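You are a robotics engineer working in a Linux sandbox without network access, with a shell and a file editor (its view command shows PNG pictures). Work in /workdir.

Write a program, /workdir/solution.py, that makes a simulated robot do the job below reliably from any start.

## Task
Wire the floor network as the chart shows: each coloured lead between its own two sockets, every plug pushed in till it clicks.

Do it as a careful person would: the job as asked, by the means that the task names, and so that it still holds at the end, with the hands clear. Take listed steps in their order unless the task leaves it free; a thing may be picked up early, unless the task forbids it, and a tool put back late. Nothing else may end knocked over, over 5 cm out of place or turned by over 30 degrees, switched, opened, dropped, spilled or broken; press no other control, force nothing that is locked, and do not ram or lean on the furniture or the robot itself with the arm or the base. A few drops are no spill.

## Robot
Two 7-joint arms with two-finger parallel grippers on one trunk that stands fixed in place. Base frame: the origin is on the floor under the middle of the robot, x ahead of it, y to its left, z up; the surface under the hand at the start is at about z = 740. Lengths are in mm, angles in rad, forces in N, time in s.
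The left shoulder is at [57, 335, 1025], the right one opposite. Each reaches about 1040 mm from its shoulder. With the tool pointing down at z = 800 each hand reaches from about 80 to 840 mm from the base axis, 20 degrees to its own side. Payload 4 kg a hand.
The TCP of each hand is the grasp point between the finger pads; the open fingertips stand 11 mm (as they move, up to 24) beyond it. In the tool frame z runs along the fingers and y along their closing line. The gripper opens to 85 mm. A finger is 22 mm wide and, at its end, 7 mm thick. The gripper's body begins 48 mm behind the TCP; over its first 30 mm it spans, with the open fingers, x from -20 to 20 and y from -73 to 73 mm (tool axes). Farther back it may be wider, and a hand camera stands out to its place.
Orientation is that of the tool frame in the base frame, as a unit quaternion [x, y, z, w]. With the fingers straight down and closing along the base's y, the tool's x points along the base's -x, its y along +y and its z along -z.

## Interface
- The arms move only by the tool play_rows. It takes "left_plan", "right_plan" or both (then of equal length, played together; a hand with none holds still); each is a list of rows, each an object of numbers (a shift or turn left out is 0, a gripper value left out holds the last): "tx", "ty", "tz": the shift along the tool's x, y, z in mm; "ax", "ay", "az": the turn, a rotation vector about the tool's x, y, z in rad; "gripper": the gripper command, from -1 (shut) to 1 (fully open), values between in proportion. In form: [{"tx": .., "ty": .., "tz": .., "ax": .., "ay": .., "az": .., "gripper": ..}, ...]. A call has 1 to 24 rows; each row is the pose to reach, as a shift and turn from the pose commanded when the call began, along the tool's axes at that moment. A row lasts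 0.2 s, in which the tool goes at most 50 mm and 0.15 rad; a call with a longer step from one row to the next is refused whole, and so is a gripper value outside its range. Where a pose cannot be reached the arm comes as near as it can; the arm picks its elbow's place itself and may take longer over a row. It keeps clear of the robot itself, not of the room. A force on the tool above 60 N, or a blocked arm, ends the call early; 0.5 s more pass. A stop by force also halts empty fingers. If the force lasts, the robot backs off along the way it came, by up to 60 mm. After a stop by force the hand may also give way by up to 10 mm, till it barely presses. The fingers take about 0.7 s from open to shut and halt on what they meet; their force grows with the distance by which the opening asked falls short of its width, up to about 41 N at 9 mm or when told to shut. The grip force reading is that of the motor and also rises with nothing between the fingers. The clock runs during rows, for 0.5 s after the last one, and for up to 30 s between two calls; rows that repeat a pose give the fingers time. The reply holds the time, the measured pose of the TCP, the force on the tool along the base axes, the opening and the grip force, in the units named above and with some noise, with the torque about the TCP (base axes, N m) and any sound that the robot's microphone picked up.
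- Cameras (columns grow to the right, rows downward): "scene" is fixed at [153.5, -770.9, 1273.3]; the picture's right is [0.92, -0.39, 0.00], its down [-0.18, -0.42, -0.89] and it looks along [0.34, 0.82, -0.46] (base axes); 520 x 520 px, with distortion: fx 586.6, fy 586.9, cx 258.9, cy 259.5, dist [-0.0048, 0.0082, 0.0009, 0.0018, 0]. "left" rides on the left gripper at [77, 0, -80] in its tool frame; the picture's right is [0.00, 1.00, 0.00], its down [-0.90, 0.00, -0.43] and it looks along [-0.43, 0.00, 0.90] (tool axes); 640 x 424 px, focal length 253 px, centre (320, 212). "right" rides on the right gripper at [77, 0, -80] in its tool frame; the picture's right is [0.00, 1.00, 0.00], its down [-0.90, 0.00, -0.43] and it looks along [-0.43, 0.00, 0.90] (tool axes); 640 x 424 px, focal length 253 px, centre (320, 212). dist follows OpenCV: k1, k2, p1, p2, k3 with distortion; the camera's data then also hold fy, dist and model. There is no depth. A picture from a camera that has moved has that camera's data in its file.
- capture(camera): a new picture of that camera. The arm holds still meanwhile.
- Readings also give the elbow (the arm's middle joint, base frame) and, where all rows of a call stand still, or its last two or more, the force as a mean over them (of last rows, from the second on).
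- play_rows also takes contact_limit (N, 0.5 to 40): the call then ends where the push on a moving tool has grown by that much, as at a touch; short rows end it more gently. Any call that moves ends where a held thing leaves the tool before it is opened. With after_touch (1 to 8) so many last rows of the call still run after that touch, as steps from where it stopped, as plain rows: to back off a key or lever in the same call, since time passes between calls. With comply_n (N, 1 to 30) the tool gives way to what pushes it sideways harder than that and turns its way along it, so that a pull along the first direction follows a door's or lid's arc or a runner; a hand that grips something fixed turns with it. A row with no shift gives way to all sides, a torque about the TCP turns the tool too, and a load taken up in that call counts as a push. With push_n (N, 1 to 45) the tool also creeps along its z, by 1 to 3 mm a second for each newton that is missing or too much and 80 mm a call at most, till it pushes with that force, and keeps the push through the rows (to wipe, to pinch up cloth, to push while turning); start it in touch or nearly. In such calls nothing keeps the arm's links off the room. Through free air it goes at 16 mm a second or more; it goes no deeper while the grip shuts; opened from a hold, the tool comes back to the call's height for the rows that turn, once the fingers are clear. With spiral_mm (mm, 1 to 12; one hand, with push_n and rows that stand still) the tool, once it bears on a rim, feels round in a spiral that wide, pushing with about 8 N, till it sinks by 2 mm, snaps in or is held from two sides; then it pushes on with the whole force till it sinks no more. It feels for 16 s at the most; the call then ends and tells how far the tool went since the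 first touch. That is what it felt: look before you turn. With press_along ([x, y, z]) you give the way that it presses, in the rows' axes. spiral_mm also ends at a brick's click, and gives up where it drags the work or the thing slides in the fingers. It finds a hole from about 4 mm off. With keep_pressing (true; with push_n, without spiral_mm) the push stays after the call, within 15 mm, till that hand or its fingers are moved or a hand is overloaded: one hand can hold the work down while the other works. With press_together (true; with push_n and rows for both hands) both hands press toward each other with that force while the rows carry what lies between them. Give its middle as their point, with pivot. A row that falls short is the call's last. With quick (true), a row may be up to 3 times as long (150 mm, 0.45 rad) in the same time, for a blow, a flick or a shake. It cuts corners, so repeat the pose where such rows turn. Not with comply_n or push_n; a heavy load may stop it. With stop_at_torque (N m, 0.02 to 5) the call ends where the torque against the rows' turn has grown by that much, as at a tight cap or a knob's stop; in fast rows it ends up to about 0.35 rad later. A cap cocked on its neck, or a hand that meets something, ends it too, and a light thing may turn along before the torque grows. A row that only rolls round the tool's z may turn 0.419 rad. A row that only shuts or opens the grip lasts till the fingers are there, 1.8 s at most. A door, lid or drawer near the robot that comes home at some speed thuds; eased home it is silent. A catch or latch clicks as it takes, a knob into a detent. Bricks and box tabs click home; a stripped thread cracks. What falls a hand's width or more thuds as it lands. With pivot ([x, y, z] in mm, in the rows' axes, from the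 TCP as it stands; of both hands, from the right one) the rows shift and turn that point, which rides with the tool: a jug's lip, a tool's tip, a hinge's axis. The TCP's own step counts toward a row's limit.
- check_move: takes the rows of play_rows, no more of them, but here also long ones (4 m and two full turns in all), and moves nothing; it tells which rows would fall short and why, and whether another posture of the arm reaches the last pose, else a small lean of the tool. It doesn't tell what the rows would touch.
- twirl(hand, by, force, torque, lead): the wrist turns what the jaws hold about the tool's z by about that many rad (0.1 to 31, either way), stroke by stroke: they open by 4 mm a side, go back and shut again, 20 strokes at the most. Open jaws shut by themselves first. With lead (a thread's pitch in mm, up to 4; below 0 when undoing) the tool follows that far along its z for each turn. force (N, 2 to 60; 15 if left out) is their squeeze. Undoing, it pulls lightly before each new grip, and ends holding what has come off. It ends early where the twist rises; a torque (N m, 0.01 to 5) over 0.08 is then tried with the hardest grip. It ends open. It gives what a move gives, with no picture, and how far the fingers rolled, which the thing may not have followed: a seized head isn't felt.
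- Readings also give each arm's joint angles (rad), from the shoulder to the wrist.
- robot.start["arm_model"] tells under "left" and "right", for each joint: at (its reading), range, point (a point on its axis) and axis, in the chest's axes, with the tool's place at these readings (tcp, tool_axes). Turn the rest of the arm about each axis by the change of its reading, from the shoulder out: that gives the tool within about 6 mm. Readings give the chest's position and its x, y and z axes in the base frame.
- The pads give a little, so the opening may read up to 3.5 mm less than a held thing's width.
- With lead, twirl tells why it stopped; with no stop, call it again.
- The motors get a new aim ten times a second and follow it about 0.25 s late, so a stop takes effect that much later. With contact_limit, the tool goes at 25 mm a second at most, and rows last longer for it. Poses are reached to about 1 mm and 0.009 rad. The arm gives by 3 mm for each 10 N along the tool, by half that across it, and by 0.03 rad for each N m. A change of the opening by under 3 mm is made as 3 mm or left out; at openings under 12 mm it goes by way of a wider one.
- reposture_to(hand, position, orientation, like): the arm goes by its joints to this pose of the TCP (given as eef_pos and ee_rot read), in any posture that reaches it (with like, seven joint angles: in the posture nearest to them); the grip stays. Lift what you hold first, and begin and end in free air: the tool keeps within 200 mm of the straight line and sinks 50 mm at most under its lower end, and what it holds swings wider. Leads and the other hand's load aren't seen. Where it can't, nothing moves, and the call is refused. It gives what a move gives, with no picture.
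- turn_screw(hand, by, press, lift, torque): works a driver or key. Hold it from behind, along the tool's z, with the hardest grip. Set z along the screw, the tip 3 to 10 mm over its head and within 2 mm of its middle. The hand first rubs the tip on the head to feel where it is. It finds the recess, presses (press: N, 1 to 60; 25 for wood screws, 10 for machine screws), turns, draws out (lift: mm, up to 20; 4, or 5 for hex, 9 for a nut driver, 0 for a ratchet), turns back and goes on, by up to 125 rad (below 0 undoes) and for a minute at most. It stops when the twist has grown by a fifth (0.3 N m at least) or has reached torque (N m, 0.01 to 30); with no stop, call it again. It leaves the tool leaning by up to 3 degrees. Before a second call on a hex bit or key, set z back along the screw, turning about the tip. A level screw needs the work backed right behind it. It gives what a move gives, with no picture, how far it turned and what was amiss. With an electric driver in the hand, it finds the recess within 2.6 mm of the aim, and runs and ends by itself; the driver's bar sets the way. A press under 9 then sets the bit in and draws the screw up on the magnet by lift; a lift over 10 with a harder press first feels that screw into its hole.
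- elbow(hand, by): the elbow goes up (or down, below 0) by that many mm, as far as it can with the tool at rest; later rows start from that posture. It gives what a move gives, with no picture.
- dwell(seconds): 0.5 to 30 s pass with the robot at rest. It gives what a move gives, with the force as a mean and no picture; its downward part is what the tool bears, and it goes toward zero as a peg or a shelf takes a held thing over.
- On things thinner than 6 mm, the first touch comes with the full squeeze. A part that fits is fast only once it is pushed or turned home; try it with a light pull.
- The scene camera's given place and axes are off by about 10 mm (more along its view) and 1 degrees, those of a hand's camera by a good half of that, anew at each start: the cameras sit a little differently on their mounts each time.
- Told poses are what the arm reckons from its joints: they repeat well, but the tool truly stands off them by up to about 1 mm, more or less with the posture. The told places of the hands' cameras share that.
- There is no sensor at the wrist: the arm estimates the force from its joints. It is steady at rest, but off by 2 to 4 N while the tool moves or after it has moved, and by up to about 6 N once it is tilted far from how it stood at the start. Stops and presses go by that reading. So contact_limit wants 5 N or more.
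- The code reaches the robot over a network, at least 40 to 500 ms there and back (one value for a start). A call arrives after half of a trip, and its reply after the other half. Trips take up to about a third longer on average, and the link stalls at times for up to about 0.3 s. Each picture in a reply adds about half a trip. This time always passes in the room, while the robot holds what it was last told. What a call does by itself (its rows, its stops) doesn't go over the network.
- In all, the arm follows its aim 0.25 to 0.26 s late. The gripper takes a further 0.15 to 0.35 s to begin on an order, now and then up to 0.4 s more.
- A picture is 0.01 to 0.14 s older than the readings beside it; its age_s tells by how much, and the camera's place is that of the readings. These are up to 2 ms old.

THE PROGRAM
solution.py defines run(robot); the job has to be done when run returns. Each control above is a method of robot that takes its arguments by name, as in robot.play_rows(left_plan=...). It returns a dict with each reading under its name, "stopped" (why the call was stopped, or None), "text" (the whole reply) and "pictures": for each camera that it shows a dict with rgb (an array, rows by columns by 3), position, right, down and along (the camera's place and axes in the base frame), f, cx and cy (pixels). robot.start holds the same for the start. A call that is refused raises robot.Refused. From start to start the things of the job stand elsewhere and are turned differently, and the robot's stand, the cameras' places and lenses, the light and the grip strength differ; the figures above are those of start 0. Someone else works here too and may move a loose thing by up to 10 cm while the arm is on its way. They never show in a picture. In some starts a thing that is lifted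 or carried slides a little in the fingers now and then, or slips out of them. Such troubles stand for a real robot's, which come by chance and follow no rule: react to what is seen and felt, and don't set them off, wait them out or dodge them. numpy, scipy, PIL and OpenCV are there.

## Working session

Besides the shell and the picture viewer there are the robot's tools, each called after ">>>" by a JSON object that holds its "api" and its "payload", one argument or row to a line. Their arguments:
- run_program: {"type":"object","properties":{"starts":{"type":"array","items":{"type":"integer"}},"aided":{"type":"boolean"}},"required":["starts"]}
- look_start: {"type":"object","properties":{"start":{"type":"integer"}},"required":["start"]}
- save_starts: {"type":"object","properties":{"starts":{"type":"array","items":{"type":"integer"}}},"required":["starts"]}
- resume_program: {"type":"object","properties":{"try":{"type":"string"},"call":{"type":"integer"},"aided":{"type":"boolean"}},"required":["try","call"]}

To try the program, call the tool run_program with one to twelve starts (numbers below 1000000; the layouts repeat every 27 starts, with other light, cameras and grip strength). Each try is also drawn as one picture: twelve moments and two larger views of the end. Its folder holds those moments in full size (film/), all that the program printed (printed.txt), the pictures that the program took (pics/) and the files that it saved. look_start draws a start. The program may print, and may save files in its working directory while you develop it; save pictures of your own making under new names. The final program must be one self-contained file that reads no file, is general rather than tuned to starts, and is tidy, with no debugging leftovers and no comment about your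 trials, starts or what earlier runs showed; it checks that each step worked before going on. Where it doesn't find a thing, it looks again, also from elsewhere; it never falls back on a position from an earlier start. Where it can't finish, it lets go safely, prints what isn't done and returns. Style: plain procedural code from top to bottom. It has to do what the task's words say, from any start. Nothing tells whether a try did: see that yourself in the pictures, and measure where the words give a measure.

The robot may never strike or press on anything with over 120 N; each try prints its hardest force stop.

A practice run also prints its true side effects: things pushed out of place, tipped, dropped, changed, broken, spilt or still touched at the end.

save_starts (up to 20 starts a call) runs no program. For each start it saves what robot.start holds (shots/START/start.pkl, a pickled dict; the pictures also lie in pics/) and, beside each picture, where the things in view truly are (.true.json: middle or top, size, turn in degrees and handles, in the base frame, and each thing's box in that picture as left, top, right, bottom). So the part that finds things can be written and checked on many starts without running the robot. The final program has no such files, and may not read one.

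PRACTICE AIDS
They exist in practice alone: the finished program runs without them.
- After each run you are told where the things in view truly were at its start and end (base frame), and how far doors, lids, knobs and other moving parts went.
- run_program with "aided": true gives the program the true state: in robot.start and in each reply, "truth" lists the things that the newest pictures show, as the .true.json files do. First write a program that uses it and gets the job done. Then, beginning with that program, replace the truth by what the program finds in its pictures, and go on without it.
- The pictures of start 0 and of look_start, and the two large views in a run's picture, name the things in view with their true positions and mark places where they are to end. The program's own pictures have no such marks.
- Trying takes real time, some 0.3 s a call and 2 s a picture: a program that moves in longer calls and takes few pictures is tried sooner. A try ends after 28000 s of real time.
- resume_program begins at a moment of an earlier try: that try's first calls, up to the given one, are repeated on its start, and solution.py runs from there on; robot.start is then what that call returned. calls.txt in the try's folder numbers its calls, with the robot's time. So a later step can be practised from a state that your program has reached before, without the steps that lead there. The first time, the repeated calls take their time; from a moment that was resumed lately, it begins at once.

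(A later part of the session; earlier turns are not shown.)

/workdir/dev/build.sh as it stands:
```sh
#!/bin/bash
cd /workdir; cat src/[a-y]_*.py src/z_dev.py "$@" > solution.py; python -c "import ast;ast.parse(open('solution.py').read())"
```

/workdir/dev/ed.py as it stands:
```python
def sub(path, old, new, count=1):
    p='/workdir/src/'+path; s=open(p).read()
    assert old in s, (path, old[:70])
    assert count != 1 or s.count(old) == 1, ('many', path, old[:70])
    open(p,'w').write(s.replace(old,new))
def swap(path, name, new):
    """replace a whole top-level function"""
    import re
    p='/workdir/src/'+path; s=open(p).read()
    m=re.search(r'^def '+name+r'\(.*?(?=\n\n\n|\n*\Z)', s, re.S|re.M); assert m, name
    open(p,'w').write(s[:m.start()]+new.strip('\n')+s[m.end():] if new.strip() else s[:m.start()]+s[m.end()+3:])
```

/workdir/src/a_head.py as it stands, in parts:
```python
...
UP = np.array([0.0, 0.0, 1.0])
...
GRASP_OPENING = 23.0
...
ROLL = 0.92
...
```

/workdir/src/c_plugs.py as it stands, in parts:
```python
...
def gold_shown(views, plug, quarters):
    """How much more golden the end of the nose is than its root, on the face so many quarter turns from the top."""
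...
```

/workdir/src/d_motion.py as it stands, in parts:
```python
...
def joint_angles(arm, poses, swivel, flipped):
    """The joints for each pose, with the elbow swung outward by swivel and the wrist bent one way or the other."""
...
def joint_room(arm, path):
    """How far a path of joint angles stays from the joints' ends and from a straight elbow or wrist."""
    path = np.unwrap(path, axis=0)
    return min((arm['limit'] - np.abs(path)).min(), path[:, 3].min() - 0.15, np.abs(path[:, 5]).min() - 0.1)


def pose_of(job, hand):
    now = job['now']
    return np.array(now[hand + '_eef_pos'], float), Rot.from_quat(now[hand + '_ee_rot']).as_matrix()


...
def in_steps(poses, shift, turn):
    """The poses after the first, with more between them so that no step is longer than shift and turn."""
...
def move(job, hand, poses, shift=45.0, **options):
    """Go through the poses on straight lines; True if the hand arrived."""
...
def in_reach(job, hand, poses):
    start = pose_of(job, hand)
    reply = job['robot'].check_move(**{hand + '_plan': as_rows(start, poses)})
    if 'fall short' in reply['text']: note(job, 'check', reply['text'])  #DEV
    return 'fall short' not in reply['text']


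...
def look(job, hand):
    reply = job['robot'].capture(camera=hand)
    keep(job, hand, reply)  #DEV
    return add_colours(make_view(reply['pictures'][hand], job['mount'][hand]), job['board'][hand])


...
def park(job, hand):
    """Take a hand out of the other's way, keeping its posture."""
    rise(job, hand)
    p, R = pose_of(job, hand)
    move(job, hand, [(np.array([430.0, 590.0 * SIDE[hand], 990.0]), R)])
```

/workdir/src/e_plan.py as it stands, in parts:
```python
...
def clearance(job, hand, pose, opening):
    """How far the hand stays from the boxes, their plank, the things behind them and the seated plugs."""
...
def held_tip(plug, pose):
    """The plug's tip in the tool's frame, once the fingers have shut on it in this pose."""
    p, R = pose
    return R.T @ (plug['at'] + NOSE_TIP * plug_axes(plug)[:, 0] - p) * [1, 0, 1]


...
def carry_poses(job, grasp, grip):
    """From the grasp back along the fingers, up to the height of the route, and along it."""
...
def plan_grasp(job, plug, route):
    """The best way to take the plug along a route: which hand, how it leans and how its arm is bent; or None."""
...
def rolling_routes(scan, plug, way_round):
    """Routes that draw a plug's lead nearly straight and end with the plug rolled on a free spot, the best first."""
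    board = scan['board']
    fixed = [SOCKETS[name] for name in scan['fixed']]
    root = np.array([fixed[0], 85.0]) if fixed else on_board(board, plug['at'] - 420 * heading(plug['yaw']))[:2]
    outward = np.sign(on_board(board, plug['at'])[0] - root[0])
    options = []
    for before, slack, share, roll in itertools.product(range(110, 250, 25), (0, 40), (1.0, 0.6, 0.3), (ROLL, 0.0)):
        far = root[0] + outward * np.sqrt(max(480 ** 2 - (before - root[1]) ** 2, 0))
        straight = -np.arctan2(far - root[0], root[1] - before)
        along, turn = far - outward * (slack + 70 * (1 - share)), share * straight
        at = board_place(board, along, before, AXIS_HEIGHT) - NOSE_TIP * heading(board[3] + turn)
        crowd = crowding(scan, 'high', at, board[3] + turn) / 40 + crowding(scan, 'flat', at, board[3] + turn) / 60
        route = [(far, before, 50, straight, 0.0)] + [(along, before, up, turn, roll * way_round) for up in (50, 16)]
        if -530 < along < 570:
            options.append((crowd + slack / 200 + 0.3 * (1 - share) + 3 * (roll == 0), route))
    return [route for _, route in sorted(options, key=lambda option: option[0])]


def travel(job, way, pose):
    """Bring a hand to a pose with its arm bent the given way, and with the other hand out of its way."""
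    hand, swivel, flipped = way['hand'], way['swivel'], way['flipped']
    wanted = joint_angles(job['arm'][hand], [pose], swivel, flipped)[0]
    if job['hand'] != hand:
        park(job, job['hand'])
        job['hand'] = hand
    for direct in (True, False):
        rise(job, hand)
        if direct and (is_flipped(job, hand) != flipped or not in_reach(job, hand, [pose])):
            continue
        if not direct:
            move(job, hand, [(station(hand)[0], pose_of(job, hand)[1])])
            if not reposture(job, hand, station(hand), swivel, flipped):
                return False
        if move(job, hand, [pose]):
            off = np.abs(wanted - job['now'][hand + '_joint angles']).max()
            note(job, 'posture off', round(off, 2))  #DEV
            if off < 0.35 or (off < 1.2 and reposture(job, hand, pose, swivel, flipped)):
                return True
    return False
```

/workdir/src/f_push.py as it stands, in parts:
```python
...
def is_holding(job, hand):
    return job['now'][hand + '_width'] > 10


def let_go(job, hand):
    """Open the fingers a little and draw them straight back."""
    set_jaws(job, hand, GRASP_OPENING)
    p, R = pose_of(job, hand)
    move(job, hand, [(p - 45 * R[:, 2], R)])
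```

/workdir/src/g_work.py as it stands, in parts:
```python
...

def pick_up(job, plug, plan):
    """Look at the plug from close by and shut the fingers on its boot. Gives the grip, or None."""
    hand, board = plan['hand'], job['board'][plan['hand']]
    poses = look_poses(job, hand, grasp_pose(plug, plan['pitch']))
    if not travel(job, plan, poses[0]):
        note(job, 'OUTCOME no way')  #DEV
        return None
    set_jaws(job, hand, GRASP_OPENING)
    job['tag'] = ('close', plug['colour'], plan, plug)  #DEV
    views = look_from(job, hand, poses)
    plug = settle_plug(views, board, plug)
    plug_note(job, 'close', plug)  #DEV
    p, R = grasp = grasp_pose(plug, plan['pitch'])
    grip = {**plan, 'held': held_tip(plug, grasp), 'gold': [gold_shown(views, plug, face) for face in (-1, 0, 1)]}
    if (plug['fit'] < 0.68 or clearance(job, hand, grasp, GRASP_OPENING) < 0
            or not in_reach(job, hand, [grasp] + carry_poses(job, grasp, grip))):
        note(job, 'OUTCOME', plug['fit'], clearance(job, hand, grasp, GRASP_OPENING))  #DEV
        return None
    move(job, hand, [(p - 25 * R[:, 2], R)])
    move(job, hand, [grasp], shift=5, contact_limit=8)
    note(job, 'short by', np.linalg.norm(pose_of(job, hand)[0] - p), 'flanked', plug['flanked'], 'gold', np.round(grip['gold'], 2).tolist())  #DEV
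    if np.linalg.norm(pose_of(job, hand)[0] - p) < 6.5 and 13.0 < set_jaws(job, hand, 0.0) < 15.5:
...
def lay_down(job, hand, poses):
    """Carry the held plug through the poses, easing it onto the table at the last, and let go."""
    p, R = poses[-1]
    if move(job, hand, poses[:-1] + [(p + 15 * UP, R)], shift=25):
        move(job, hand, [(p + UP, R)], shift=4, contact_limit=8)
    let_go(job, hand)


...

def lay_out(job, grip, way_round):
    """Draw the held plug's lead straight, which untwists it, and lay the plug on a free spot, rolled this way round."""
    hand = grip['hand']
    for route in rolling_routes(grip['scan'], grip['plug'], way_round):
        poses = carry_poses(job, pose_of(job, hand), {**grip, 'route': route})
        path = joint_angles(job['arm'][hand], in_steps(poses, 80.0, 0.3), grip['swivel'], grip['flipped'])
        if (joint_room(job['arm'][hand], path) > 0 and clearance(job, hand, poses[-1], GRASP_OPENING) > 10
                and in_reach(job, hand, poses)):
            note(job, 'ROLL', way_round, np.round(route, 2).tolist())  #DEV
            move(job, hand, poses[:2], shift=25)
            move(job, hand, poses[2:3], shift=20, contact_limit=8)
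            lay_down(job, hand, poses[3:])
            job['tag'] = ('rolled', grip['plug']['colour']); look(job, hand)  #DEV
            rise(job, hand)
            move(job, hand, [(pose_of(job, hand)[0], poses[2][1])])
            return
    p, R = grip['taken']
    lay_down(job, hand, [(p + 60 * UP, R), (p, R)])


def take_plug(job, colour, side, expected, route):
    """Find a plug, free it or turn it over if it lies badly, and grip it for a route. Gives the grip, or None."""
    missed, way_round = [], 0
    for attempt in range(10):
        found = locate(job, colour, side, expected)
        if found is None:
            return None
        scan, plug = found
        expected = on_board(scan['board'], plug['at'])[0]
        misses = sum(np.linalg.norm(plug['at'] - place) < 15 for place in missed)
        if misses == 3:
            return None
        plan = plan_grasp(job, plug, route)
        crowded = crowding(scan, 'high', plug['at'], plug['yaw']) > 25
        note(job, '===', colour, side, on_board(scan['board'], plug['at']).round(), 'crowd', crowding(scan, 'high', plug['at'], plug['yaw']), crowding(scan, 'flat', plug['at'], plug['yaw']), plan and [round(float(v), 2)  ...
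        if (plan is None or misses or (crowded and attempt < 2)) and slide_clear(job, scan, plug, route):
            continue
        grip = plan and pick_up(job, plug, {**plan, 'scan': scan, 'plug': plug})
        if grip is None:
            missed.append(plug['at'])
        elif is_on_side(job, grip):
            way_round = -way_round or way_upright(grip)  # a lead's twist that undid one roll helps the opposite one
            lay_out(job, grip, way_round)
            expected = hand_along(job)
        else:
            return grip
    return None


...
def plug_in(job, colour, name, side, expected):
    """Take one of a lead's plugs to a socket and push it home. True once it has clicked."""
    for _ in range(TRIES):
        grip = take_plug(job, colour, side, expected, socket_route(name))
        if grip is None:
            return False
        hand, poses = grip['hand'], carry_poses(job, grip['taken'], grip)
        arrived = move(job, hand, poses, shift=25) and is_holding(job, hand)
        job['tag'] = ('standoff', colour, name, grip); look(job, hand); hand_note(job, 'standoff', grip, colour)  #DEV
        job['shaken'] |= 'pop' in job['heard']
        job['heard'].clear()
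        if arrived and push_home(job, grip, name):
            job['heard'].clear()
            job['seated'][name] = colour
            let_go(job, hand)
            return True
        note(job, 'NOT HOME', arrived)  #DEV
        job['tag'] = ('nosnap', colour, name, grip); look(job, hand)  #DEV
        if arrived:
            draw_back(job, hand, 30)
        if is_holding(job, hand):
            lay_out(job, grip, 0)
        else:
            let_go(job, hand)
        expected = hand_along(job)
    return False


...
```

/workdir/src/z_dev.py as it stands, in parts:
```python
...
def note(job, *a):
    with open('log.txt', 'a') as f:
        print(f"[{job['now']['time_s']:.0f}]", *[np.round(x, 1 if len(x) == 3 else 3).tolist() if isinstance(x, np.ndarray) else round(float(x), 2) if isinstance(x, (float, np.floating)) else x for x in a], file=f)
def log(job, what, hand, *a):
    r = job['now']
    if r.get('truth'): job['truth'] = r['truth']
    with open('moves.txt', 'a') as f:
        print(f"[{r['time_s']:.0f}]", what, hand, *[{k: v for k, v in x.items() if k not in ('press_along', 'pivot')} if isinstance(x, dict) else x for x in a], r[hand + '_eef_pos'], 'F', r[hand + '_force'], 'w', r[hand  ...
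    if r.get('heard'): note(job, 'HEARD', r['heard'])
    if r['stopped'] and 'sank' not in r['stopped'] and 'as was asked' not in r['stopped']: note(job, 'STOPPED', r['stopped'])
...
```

```bash
cd /workdir && cat dev/mkres.py; cat > dev/t_ins.py <<'E'
import re, glob, sys, numpy as np
rows=[]
for f in sorted(sum((glob.glob(f'runs/{n}_start*/log.txt') for n in sys.argv[1:]), [])):
    cur=None; per=[]
    for l in open(f):
        m=re.search(r'\] (enter \d|eased|press \d+ \[.*?\]) \[(.*?)\] F \[(.*?)\]', l)
        if ' === ' in l: last=l
        if 'close ' in l: close=l
        if not m: continue
        off=[float(x) for x in m.group(2).split(',')]
        if m.group(1)=='enter 0': cur=dict(e0=off, sp=0, last=last, close=close)
        elif m.group(1).startswith('enter'): cur['sp']=int(m.group(1)[-1]); cur['es']=off
        elif m.group(1)=='eased': cur['end']=off; cur['F']=[float(x) for x in m.group(3).split(',')]; per.append(cur); rows.append(cur)
    print(f.split('/')[1].ljust(14), ' '.join(f"{c['end'][2]:+.1f}{'*' if c['sp'] else ' '}" for c in per), '|', ' '.join(f"{c['end'][0]:+.1f}" for c in per))
print(len(rows), sum(c['sp']>0 for c in rows))
for c in rows:
    if c['sp']: print(c['sp'], c['e0'], c['es'], c['end'], c['F'], c['last'].split('===')[1][:10], c['last'].split('[')[-1].strip(), c['close'].split('fit')[1].split('err')[0])
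E
python dev/t_ins.py 022 024
```

```text
import sys,os
sys.path.insert(0,'/workdir/dev')
from lib import *
main=sys.argv[1]; out='\nCASES=[\n'
for spec in sys.argv[2:]:
    run,colour,end=spec.split(':'); end=int(end)
    K=load_run(run)
    k=[k for k in K if k['tag'][0]=='standoff' and k['tag'][1:3]==(colour,end)][-1]
    g=k['tag'][3]
    out+=f"dict(colour='{colour}',name='{CHART[colour][end]}',hand='{k['hand']}',pitch={g['pitch']},held=np.array({g['held'].tolist()}),board=np.array({k['board'][k['hand']].tolist()}),at={list(k['reading'][k['hand']+'_eef_pos'])}),\n"
    print(run,'call',int(os.path.basename(k['file']).split('_')[0]))
open('/workdir/dev/_case.py','w').write(out+']\n')
os.system(f'/workdir/dev/build.sh dev/_case.py {main}')
022_start27    +1.5* -0.5  -0.0  -0.5  -0.6  -0.5  -0.6  -0.6  -0.3  -0.3  | +1.3 -0.1 +0.2 -0.2 -0.1 +0.2 -0.1 +0.1 -0.7 -1.2
022_start28    -0.0  -0.7  -0.3  -0.8  -0.8  -1.5  -0.6  -1.2  -0.5  -0.6  | -0.7 -0.2 -0.0 -0.2 -1.0 -0.3 -0.4 -0.3 +0.3 -1.1
022_start30    -0.4  -0.5  -0.8  -0.2  -0.5  -0.3  -0.6  -0.4  -0.4  -0.4  | +0.9 +0.1 +0.1 -0.2 +0.5 +0.2 -0.1 +0.0 -1.0 -0.9
022_start33    -0.3  -1.6  -0.7  -0.4  -0.6  -1.5  -0.7  -0.3  -0.5  -0.3  | +1.2 +0.2 +0.1 -0.4 +1.3 +0.2 +0.0 +0.2 -0.0 -1.2
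022_start34    -0.0  -0.5  -2.1  -0.0  -0.4  -0.3  -0.5  -0.7  -0.3  -0.1  | +0.7 -0.1 +0.3 +0.1 -1.7 -0.7 -0.1 -0.4 +0.3 -1.4
022_start35    +2.1* -0.4  -0.5  -0.7  -0.8  -0.5  -0.7  -1.0  -0.3  -0.7  | +1.6 +0.1 +0.2 -0.2 +0.7 +0.3 +0.2 -0.1 -0.9 -1.2
022_start36    -1.0* -0.9  -1.2  -0.8  -0.2  +0.3  -0.5  -0.4  -0.8  -0.7  | +2.6 +0.8 +0.0 -0.1 -1.5 -1.4 +0.1 -1.0 +1.1 -1.4
022_start38    -0.4  -0.0  -0.5  -1.2  -0.1  -1.2  -1.7  -0.3  -0.0  +0.1  | +0.7 +0.6 -0.0 -0.1 +0.9 +0.2 +0.1 +0.0 +0.0 -0.9
022_start47    -0.1  -0.3  -0.3  -0.2  -2.8* -0.0  -0.2  -0.2  -0.0  -0.6  | +0.8 +0.2 +0.0 -0.2 +0.9 +0.2 +0.1 +0.3 -0.1 -0.9
022_start52    -0.1  -0.2  -0.5  -0.4  -0.1  -0.4  -0.7  -0.1  -0.3  -1.0  | +1.0 +0.3 -0.0 -0.2 +0.7 +0.1 +0.0 +0.3 -0.4 -0.8
022_start53    -0.4  -0.8  -0.2  -0.4  -0.4* -0.5  -0.5  -0.4  -0.5* -0.1  | +0.9 +0.3 -0.0 -0.2 -1.0 +0.3 +0.0 +0.1 +0.0 -1.4
022_start59    -0.5  -0.2  -0.5  -0.9  -0.5  -0.4  -0.5  -0.5  -0.5  -0.4  | +0.3 +0.5 -0.3 +0.1 -0.1 +0.5 +0.0 -0.1 +0.4 -1.0
024_start110   +0.5  +1.3* -0.9  -0.6  +1.1* -0.3  +1.7* +1.6* -0.4  -0.3  | +0.0 +0.1 +0.5 -0.6 -1.2 -0.5 -0.2 -0.2 +0.9 -0.6
024_start112   +1.7* -0.3  -0.9  -0.4  -2.9* +0.8  -0.1  -3.1* +0.4* -0.3  | +1.1 +0.3 -0.0 +0.2 +0.8 -0.1 -0.1 +0.3 -1.2 -0.7
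024_start118   -0.4  -0.5  -0.2  +0.0  -0.2* -0.2* +0.1  +0.1  -0.4  -0.6  | +0.4 +0.4 -0.0 -0.2 +2.7 +0.7 +0.3 -0.0 -0.8 +0.1
024_start120   -0.6  +1.8* +1.4* +1.3  -0.3  -0.1  -0.4  -0.1  -0.3  -0.5  | -0.2 -0.4 -0.1 +0.3 -0.7 -0.1 -0.1 +0.1 -0.0 -0.6
024_start121   -0.4  -0.1  -0.5  -0.5  -0.4  -0.4  -0.4  +0.1  -0.3  -0.4  | +0.5 -0.0 +0.0 -0.0 +0.0 +0.3 +0.0 +0.2 -0.3 -0.8
024_start122   -0.4  -0.6  -0.8  -0.4  +0.0  +1.4  -0.1  -0.2  -0.6  -0.2  | +0.9 +0.4 +0.0 -0.1 +0.3 +0.2 -0.1 +0.1 +1.1 -0.7
024_start124   -0.5  -0.4  -0.5  -0.1  -0.4  -0.3  -0.4  -0.4* -0.5  -0.6  | +0.4 -0.0 -0.2 +0.2 -0.3 -0.1 +0.2 -0.2 +0.4 -0.6
024_start125   -0.3  -0.6  -0.3  -0.1  +2.6* +2.2  +2.8* +3.5* +1.4  -0.2  | +0.6 +0.2 +0.2 +0.1 -0.2 -0.5 +0.1 -0.1 -0.0 -1.0
024_start126   +0.2  +0.1  -1.8  +0.3  -0.4  -0.1  -0.5  -1.4  -0.5  -0.2  | -0.6 -0.1 -0.1 -0.3 -1.0 +0.5 +0.1 +0.1 +0.3 -1.5
024_start127   -0.6  -0.9  -1.6  -1.0  -0.3  +0.4  -0.7  +0.1  -0.5  -0.1  | +0.4 +0.5 +0.2 -0.2 -0.9 -0.8 +0.1 +0.2 -0.1 -2.0
024_start129   -0.4  -0.3  -0.5  -1.1  -1.2  +0.7  -1.7  -0.3  -1.3  -0.8  | +0.9 +0.1 -0.3 -0.2 +0.2 +0.1 +0.3 +0.0 +0.3 -1.1
024_start133   +1.1  -0.3  -0.1  -0.2  -0.7  -0.2  -0.3  -0.5  -0.5  -0.4  | +0.3 -0.0 +0.0 -0.1 +0.0 -0.1 +0.0 +0.3 -0.1 -1.2
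240 22
4 [-0.1, -1.3, -0.1] [1.0, -8.1, 1.2] [1.3, -13.8, 1.5] [-4.0, 2.0, 2.0]  white 1 [ 'left', 0.5, False, 0.1, 0.25]  0.98 [0.95, 0.94, 3.9, -0.03, 0.28] 
4 [-0.1, -1.3, 0.8] [1.2, -8.2, 2.2] [1.6, -13.5, 2.1] [-2.0, -0.0, 0.0]  white 1 [ 'left', 0.5, False, 0.59, 0.25]  0.98 [0.95, 0.93, 3.0, -0.11, 0.03] 
4 [-0.0, -0.3, -1.1] [2.6, -7.0, -0.9] [2.6, -13.4, -1.0] [-3.0, -0.0, 3.0]  white 1 [ 'left', 0.5, False, 0.1, 0.25]  0.92 [0.96, 0.92, 1.7, -0.05, 0.0] 
4 [-0.7, -0.2, -0.6] [1.1, -8.3, -2.4] [0.9, -13.3, -2.8] [-4.0, -2.0, 4.0]  green -1  'right', 0.5, False, 0.47, 0.15]  0.88 [0.89, 0.88, 0.6, -0.01, 0.03] 
4 [1.6, 0.2, -1.0] [-1.5, -7.2, -0.3] [-1.0, -12.6, -0.4] [-3.0, 2.0, 1.0]  green -1  'left', 0.7, True, 0.92, 0.25]  0.9 [0.93, 0.9, 1.2, -0.01, 0.03] 
4 [-0.0, -3.4, -0.3] [-0.3, -6.0, -0.4] [0.0, -12.3, -0.5] [-4.0, 2.0, 4.0]  yellow 1  'left', 0.5, False, 0.29, 0.25]  0.92 [0.94, 0.92, 0.8, -0.02, -0.03] 
4 [-0.4, -0.2, 0.1] [-0.2, -7.0, 1.4] [0.1, -12.5, 1.3] [-4.0, -0.0, 2.0]  blue 1 [- 'left', 0.5, True, 0.1, 0.25]  0.95 [0.93, 0.89, 2.7, -0.0, 0.04] 
4 [0.1, 0.9, 0.1] [-1.3, -5.9, 1.6] [-1.2, -11.8, 1.1] [-2.0, 2.0, 1.0]  green -1  'left', 0.7, True, 0.32, 0.25]  0.93 [0.92, 0.89, 2.6, 0.04, 0.03] 
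4 [0.4, 0.8, 0.9] [-0.1, -5.0, 2.2] [-0.2, -11.7, 1.7] [-3.0, 0.0, -2.0]  red -1 [9 'left', 0.5, True, 0.13, 0.15]  0.92 [] 
4 [-0.4, 1.2, 0.3] [-0.4, -6.1, 1.9] [-0.2, -11.5, 1.6] [-4.0, -0.0, 0.0]  blue -1 [ 'left', 0.9, True, 0.66, 0.35]  0.94 [0.93, 0.91, 1.4, 0.04, -0.03] 
4 [-0.2, -1.8, -0.4] [0.2, -3.3, 2.0] [1.1, -14.8, 1.7] [-3.0, 0.0, 0.0]  white 1 [ 'left', 0.5, False, 0.1, 0.15]  0.98 [0.95, 0.91, 3.7, -0.03, 0.09] 
4 [-0.9, -2.2, -0.3] [0.8, -8.6, -3.8] [0.8, -15.2, -2.9] [-3.0, -2.0, 6.0]  green -1  'right', 0.5, False, 0.33, 0.15]  0.9 [0.93, 0.9, 1.4, -0.01, -0.04] 
4 [-0.8, -2.3, -0.9] [0.2, -7.8, -4.1] [0.3, -15.8, -3.1] [-2.0, -3.0, 5.0]  blue -1 [ 'right', 0.5, True, 0.1, 0.15]  0.9 [0.91, 0.9, 1.2, -0.03, 0.02] 
4 [-0.2, -1.6, -0.6] [-1.2, -7.4, 0.4] [-1.2, -13.5, 0.4] [-5.0, 2.0, 1.0]  yellow 1  'left', 0.5, False, 0.49, 0.25]  0.92 [] 
4 [-1.1, -0.8, -0.9] [2.6, -8.2, 0.1] [2.7, -13.9, -0.2] [-2.0, -1.0, 1.0]  green -1  'right', 0.5, False, 0.56, 0.35]  0.92 [0.92, 0.92, 0.4, 0.02, 0.02] 
4 [0.0, -0.7, -0.7] [1.1, -9.8, -0.1] [0.7, -12.4, -0.2] [-3.0, -3.0, -0.0]  white -1  'right', 0.5, False, 0.59, 0.25]  0.91 [0.92, 0.91, 0.8, -0.03, 0.0] 
4 [0.1, -0.3, -0.1] [-0.6, -9.0, 1.8] [-0.4, -13.2, 1.8] [-4.0, 0.0, -0.0]  blue 1 [- 'left', 0.5, False, 0.24, 0.35]  0.95 [0.95, 0.9, 2.5, 0.05, -0.05] 
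4 [-0.1, -0.4, 0.3] [0.0, -7.3, 1.4] [-0.1, -12.8, 1.4] [-3.0, 2.0, 3.0]  green 1 [ 'left', 0.5, False, 0.18, 0.25]  0.94 [0.91, 0.87, 2.8, -0.01, -0.03] 
4 [-0.5, 0.3, -1.3] [0.0, -5.8, 2.8] [-0.2, -14.5, -0.4] [-4.0, -2.0, 1.0]  blue -1 [ 'right', 0.5, False, 0.69, 0.35]  0.92 [] 
4 [-0.2, -3.1, 2.7] [-0.2, -5.9, 2.8] [-0.2, -11.7, 2.6] [-3.0, 0.0, 0.0]  green -1  'right', 0.5, False, 0.72, 0.35]  0.92 [] 
4 [-1.4, 0.5, -0.4] [0.2, -5.8, 2.7] [0.1, -12.3, 2.8] [-3.0, 1.0, 0.0]  red -1 [1 'right', 0.5, False, 0.67, 0.25]  0.94 [] 
4 [-1.3, 0.9, -0.1] [0.0, -5.8, 3.5] [-0.1, -11.8, 3.5] [-3.0, -0.0, -0.0]  blue -1 [ 'right', 0.5, True, 0.36, 0.35]  0.93 [0.92, 0.9, 1.6, 0.01, -0.03] 
```

```bash
cd /workdir && python - <<'E'
exec(open('dev/ed.py').read())
sub('e_plan.py', "    for before, slack, share, roll in itertools.product(range(110, 250, 25), (0, 40), (1.0, 0.6, 0.3), (ROLL, 0.0)):",
 "    for before, slack, share in itertools.product(range(110, 250, 25), (0, 40), (1.0, 0.6, 0.3)):")
sub('e_plan.py', "turn, roll * way_round) for up", "turn, ROLL * way_round) for up")
sub('e_plan.py', " + 0.3 * (1 - share) + 3 * (roll == 0), route", " + 0.3 * (1 - share), route")
swap('g_work.py', 'lay_out', '''
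def lay_out(job, grip, way_round):
    """Draw the held plug's lead straight, which untwists it, and lay the plug on a free spot, rolled this way round.

    False, with nothing moved, if the arm can't do that in its present posture.
    """
    hand = grip['hand']
    for route in rolling_routes(grip['scan'], grip['plug'], way_round):
        poses = carry_poses(job, pose_of(job, hand), {**grip, 'route': route})
        path = joint_angles(job['arm'][hand], in_steps(poses, 80.0, 0.3), grip['swivel'], grip['flipped'])
        if (joint_room(job['arm'][hand], path) > 0 and clearance(job, hand, poses[-1], GRASP_OPENING) > 10
                and in_reach(job, hand, poses)):
            note(job, 'ROLL', way_round, np.round(route, 2).tolist())  #DEV
            move(job, hand, poses[:2], shift=25)
            move(job, hand, poses[2:3], shift=20, contact_limit=8)
            lay_down(job, hand, poses[3:])
            job['tag'] = ('rolled', grip['plug']['colour']); look(job, hand)  #DEV
            rise(job, hand)
            move(job, hand, [(pose_of(job, hand)[0], poses[2][1])])
            return True
    return False


def turn_over(job, grip, way_round):
    """Roll the held plug over. If the wrist can't follow, the plug is first taken anew in a posture in which it can."""
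    scan, plug = grip['scan'], grip['plug']
    if lay_out(job, grip, way_round):
        return
    plans = (plan_grasp(job, plug, route) for route in rolling_routes(scan, plug, way_round))
    plan = next(filter(None, plans), None)
    note(job, 'ROLL REGRASP', plan and (plan['hand'], plan['flipped'], plan['cost']))  #DEV
    if plan:
        let_go(job, grip['hand'])
        grip = pick_up(job, scan, plug, plan)
    if grip and not (lay_out(job, grip, way_round) or lay_out(job, grip, 0)):
        let_go(job, grip['hand'])
''')
sub('g_work.py', "            lay_out(job, grip, way_round)\n            expected", "            turn_over(job, grip, way_round)\n            expected")
sub('g_work.py', "pick_up(job, plug, {**plan, 'scan': scan, 'plug': plug})", "pick_up(job, scan, plug, plan)")
sub('g_work.py', "def pick_up(job, plug, plan):", "def pick_up(job, scan, plug, plan):")
sub('g_work.py', "    grip = {**plan, 'held': held_tip(plug, grasp), 'gold': [gold_shown(views, plug, face) for face in (-1, 0, 1)]}",
 "    grip = dict(plan, scan=scan, plug=plug, held=held_tip(plug, grasp),\n                gold=[gold_shown(views, plug, face) for face in (-1, 0, 1)])")
sub('g_work.py', """        if is_holding(job, hand):
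            lay_out(job, grip, 0)
        else:
            let_go(job, hand)
""", """        if not is_holding(job, hand):
            let_go(job, hand)
        elif not lay_out(job, grip, 0):
            p, R = grip['taken']
            lay_down(job, hand, [(p + 60 * UP, R), (p, R)])
""")
swap('d_motion.py', 'rise', '''
def rise(job, hand, height=900.0):
    """Straight up out of the reach of the boxes and leads."""
    p, R = pose_of(job, hand)
    if p[2] < height - 10:
        move(job, hand, [(np.r_[p[:2], height], R)])
''')
sub('g_work.py', "    park(job, job['hand'])\n    missing", "    rise(job, job['hand'], 1020.0)\n    missing")
E
grep -n "rise(" src/*.py | grep -v "^src/.*:    \+rise" ; dev/build.sh
```

```text
src/d_motion.py:144:def rise(job, hand, height=900.0):
```

>>> {"api": "run_program", "payload": {
  "starts": [112,133,121,52,139,160]
}}

```text
start 112: the program ran to its end; ended at 2354 s after 1446 calls; force stops 0; side effects: none; picture: runs/025_start112/film.png
truly, at the start (base frame, mm): red lead middle [461.0, 251.0, 743.0]; red plug middle [481.0, 518.0, 747.0], turned -4.0 degrees; red plug middle [444.0, -16.0, 747.0], turned 179.0 degrees; green lead middle [556.0, -139.0, 743.0]; green plug middle [485.0, 118.0, 747.0], turned 9.0 degrees; green plug middle [651.0, -389.0, 747.0], turned -159.0 degrees; yellow lead middle [586.0, -59.0, 743.0]; yellow plug middle [556.0, 206.0, 747.0], turned 3.0 degrees; yellow plug middle [600.0, -323.0, 747.0], turned 170.0 degrees; blue lead middle [581.0, 138.0, 744.0]; blue plug middle [573.0, 405.0, 747.0], turned 0.0 degrees; blue plug middle [578.0, -129.0, 747.0], turned 174.0 degrees; white lead middle [678.0, -66.0, 743.0]; white plug middle [616.0, 194.0, 747.0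], turned 13.0 degrees; white plug middle [740.0, -326.0, 747.0], turned -166.0 degrees; wiring chart middle [853.0, 234.0, 862.0], turned -82.0 degrees
truly, at the end (base frame, mm): red lead middle [535.0, 147.0, 764.0]; red plug middle [631.0, 300.0, 782.0], turned -82.0 degrees; red plug middle [671.0, 25.0, 782.0], turned -80.0 degrees; green lead middle [537.0, 112.0, 765.0]; green plug middle [635.0, 269.0, 782.0], turned -83.0 degrees; green plug middle [662.0, 88.0, 782.0], turned -79.0 degrees; yellow lead middle [547.0, -11.0, 768.0]; yellow plug middle [452.0, 218.0, 748.0], turned 40.0 degrees; yellow plug middle [701.0, -177.0, 782.0], turned -82.0 degrees; blue lead middle [541.0, 86.0, 766.0]; blue plug middle [645.0, 205.0, 782.0], turned -83.0 degrees; blue plug middle [676.0, -6.0, 782.0], turned -82.0 degrees; white lead middle [523.0, 96.0, 757.0]; white plug middle [650.0, 173.0, 782.0], turned -83.0 degrees; white plug middle [667.0, 57.0, 782.0], turned -81.0 degrees; wiring chart middle [853.0, 234.0, 862.0], turned -82.0 degrees
Not plugged in: HUB UP

start 133: the program ran to its end; ended at 920 s after 615 calls; force stops 0; side effects: none; picture: runs/025_start133/film.png
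truly, at the start (base frame, mm): red lead middle [332.0, 147.0, 743.0]; red plug middle [317.0, 414.0, 747.0], turned 3.0 degrees; red plug middle [348.0, -120.0, 747.0], turned -176.0 degrees; green lead middle [398.0, -99.0, 743.0]; green plug middle [370.0, 165.0, 747.0], turned -4.0 degrees; green plug middle [458.0, -359.0, 747.0], turned -166.0 degrees; yellow lead middle [489.0, -64.0, 748.0]; yellow plug middle [395.0, 183.0, 747.0], turned -49.0 degrees; yellow plug middle [623.0, -295.0, 747.0], turned -91.0 degrees; blue lead middle [516.0, -10.0, 743.0]; blue plug middle [501.0, 257.0, 747.0], turned 2.0 degrees; blue plug middle [525.0, -277.0, 747.0], turned -177.0 degrees; white lead middle [498.0, -57.0, 744.0]; white plug middle [461.0, 199.0, 747.0], turned -11.0 degrees; white plug middle [567.0, -311.0, 747.0], turned -173.0 degrees; wiring chart middle [728.0, 298.0, 862.0], turned -77.0 degrees
truly, at the end (base frame, mm): red lead middle [416.0, 154.0, 763.0]; red plug middle [510.0, 311.0, 782.0], turned -77.0 degrees; red plug middle [569.0, 41.0, 782.0], turned -78.0 degrees; green lead middle [408.0, 153.0, 759.0]; green plug middle [517.0, 280.0, 782.0], turned -77.0 degrees; green plug middle [555.0, 103.0, 782.0], turned -77.0 degrees; yellow lead middle [466.0, -127.0, 760.0]; yellow plug middle [590.0, -53.0, 782.0], turned -78.0 degrees; yellow plug middle [613.0, -159.0, 782.0], turned -78.0 degrees; blue lead middle [431.0, 71.0, 758.0]; blue plug middle [530.0, 217.0, 782.0], turned -77.0 degrees; blue plug middle [576.0, 10.0, 782.0], turned -77.0 degrees; white lead middle [421.0, 83.0, 759.0]; white plug middle [537.0, 186.0, 782.0], turned -77.0 degrees; white plug middle [562.0, 72.0, 782.0], turned -77.0 degrees; wiring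 chart middle [728.0, 298.0, 862.0], turned -77.0 degrees
All plugs have clicked home.

start 121: the program ran to its end; ended at 790 s after 418 calls; force stops 0; side effects: none; picture: runs/025_start121/film.png
truly, at the start (base frame, mm): red lead middle [458.0, 86.0, 743.0]; red plug middle [503.0, 350.0, 747.0], turned -7.0 degrees; red plug middle [382.0, -169.0, 747.0], turned 157.0 degrees; green lead middle [496.0, -30.0, 744.0]; green plug middle [563.0, 227.0, 747.0], turned -22.0 degrees; green plug middle [407.0, -276.0, 747.0], turned 143.0 degrees; yellow lead middle [429.0, -141.0, 743.0]; yellow plug middle [549.0, 96.0, 747.0], turned -20.0 degrees; yellow plug middle [306.0, -379.0, 747.0], turned 153.0 degrees; blue lead middle [638.0, 135.0, 744.0]; blue plug middle [750.0, 377.0, 747.0], turned -22.0 degrees; blue plug middle [487.0, -81.0, 752.0], turned 132.0 degrees; white lead middle [554.0, -83.0, 743.0]; white plug middle [616.0, 177.0, 747.0], turned -14.0 degrees; white plug middle [490.0, -343.0, 747.0], turned 166.0 degrees
truly, at the end (base frame, mm): red lead middle [550.0, 92.0, 764.0]; red plug middle [705.0, 196.0, 782.0], turned -103.0 degrees; red plug middle [639.0, -72.0, 782.0], turned -104.0 degrees; green lead middle [544.0, 103.0, 758.0]; green plug middle [697.0, 165.0, 782.0], turned -104.0 degrees; green plug middle [654.0, -10.0, 782.0], turned -104.0 degrees; yellow lead middle [472.0, -178.0, 760.0]; yellow plug middle [616.0, -165.0, 782.0], turned -104.0 degrees; yellow plug middle [590.0, -271.0, 782.0], turned -104.0 degrees; blue lead middle [527.0, 18.0, 761.0]; blue plug middle [682.0, 103.0, 782.0], turned -104.0 degrees; blue plug middle [631.0, -103.0, 781.0], turned -104.0 degrees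; white lead middle [525.0, 29.0, 759.0]; white plug middle [674.0, 72.0, 782.0], turned -104.0 degrees; white plug middle [646.0, -41.0, 782.0], turned -104.0 degrees; wiring chart middle [899.0, 94.0, 862.0], turned -106.0 degrees
All plugs have clicked home.

start 52: the program ran to its end; ended at 716 s after 513 calls; force stops 0; side effects: none; picture: runs/025_start52/film.png
truly, at the start (base frame, mm): red lead middle [332.0, 147.0, 743.0]; red plug middle [317.0, 414.0, 747.0], turned 3.0 degrees; red plug middle [348.0, -120.0, 747.0], turned -176.0 degrees; green lead middle [398.0, -99.0, 743.0]; green plug middle [370.0, 165.0, 747.0], turned -4.0 degrees; green plug middle [458.0, -359.0, 747.0], turned -166.0 degrees; yellow lead middle [489.0, -64.0, 748.0]; yellow plug middle [395.0, 183.0, 747.0], turned -49.0 degrees; yellow plug middle [623.0, -295.0, 747.0], turned -91.0 degrees; blue lead middle [516.0, -10.0, 743.0]; blue plug middle [501.0, 257.0, 747.0], turned 2.0 degrees; blue plug middle [525.0, -277.0, 747.0], turned -177.0 degrees; white lead middle [498.0, -57.0, 744.0]; white plug middle [461.0, 199.0, 747.0], turned -11.0 degrees; white plug middle [567.0, -311.0, 747.0], turned -173.0 degrees; wiring chart middle [728.0, 298.0, 862.0], turned -77.0 degrees
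truly, at the end (base frame, mm): red lead middle [417.0, 151.0, 763.0]; red plug middle [510.0, 311.0, 782.0], turned -78.0 degrees; red plug middle [569.0, 41.0, 782.0], turned -78.0 degrees; green lead middle [406.0, 157.0, 759.0]; green plug middle [517.0, 280.0, 782.0], turned -78.0 degrees; green plug middle [555.0, 103.0, 782.0], turned -77.0 degrees; yellow lead middle [466.0, -128.0, 760.0]; yellow plug middle [590.0, -53.0, 782.0], turned -78.0 degrees; yellow plug middle [614.0, -159.0, 782.0], turned -78.0 degrees; blue lead middle [426.0, 80.0, 759.0]; blue plug middle [530.0, 217.0, 782.0], turned -77.0 degrees; blue plug middle [576.0, 10.0, 782.0], turned -77.0 degrees; white lead middle [427.0, 70.0, 760.0]; white plug middle [537.0, 186.0, 782.0], turned -77.0 degrees; white plug middle [562.0, 72.0, 782.0], turned -77.0 degrees; wiring chart middle [728.0, 298.0, 862.0], turned -77.0 degrees
All plugs have clicked home.

start 139: the program ran to its end; ended at 701 s after 470 calls; force stops 0; side effects: none; picture: runs/025_start139/film.png
truly, at the start (base frame, mm): red lead middle [461.0, 251.0, 743.0]; red plug middle [481.0, 518.0, 747.0], turned -4.0 degrees; red plug middle [444.0, -16.0, 747.0], turned 179.0 degrees; green lead middle [556.0, -139.0, 743.0]; green plug middle [485.0, 118.0, 747.0], turned 9.0 degrees; green plug middle [651.0, -389.0, 747.0], turned -159.0 degrees; yellow lead middle [586.0, -59.0, 743.0]; yellow plug middle [556.0, 206.0, 747.0], turned 3.0 degrees; yellow plug middle [600.0, -323.0, 747.0], turned 170.0 degrees; blue lead middle [581.0, 138.0, 744.0]; blue plug middle [573.0, 405.0, 747.0], turned 0.0 degrees; blue plug middle [578.0, -129.0, 747.0], turned 174.0 degrees; white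 lead middle [678.0, -66.0, 743.0]; white plug middle [616.0, 194.0, 747.0], turned 13.0 degrees; white plug middle [740.0, -326.0, 747.0], turned -166.0 degrees; wiring chart middle [853.0, 234.0, 862.0], turned -82.0 degrees
truly, at the end (base frame, mm): red lead middle [528.0, 147.0, 761.0]; red plug middle [631.0, 300.0, 782.0], turned -81.0 degrees; red plug middle [672.0, 26.0, 782.0], turned -82.0 degrees; green lead middle [538.0, 114.0, 760.0]; green plug middle [636.0, 267.0, 782.0], turned -79.0 degrees; green plug middle [662.0, 89.0, 782.0], turned -80.0 degrees; yellow lead middle [557.0, -135.0, 760.0]; yellow plug middle [686.0, -69.0, 782.0], turned -82.0 degrees; yellow plug middle [702.0, -177.0, 782.0], turned -82.0 degrees; blue lead middle [531.0, 89.0, 760.0]; blue plug middle [645.0, 205.0, 782.0], turned -82.0 degrees; blue plug middle [676.0, -6.0, 782.0], turned -81.0 degrees; white lead middle [534.0, 66.0, 758.0]; white plug middle [650.0, 173.0, 782.0], turned -81.0 degrees; white plug middle [667.0, 57.0, 782.0], turned -81.0 degrees; wiring chart middle [853.0, 234.0, 862.0], turned -82.0 degrees
All plugs have clicked home.

start 160: the program ran to its end; ended at 833 s after 563 calls; force stops 0; side effects: none; picture: runs/025_start160/film.png
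truly, at the start (base frame, mm): red lead middle [332.0, 147.0, 743.0]; red plug middle [317.0, 414.0, 747.0], turned 3.0 degrees; red plug middle [348.0, -120.0, 747.0], turned -176.0 degrees; green lead middle [398.0, -99.0, 743.0]; green plug middle [370.0, 165.0, 747.0], turned -4.0 degrees; green plug middle [458.0, -359.0, 747.0], turned -166.0 degrees; yellow lead middle [489.0, -64.0, 748.0]; yellow plug middle [395.0, 183.0, 747.0], turned -49.0 degrees; yellow plug middle [623.0, -295.0, 747.0], turned -91.0 degrees; blue lead middle [516.0, -10.0, 743.0]; blue plug middle [501.0, 257.0, 747.0], turned 2.0 degrees; blue plug middle [525.0, -277.0, 747.0], turned -177.0 degrees; white lead middle [498.0, -57.0, 744.0]; white plug middle [461.0, 199.0, 747.0], turned -11.0 degrees; white plug middle [567.0, -311.0, 747.0], turned -173.0 degrees; wiring chart middle [728.0, 298.0, 862.0], turned -77.0 degrees
truly, at the end (base frame, mm): red lead middle [417.0, 152.0, 763.0]; red plug middle [510.0, 311.0, 782.0], turned -77.0 degrees; red plug middle [569.0, 41.0, 782.0], turned -78.0 degrees; green lead middle [407.0, 155.0, 758.0]; green plug middle [517.0, 280.0, 782.0], turned -78.0 degrees; green plug middle [555.0, 103.0, 782.0], turned -77.0 degrees; yellow lead middle [466.0, -129.0, 760.0]; yellow plug middle [590.0, -53.0, 782.0], turned -77.0 degrees; yellow plug middle [613.0, -160.0, 782.0], turned -77.0 degrees; blue lead middle [439.0, 59.0, 758.0]; blue plug middle [530.0, 217.0, 782.0], turned -77.0 degrees; blue plug middle [576.0, 10.0, 782.0], turned -77.0 degrees; white lead middle [423.0, 77.0, 759.0]; white plug middle [537.0, 186.0, 782.0], turned -77.0 degrees; white plug middle [562.0, 72.0, 782.0], turned -76.0 degrees; wiring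 chart middle [728.0, 298.0, 862.0], turned -77.0 degrees
All plugs have clicked home.
```

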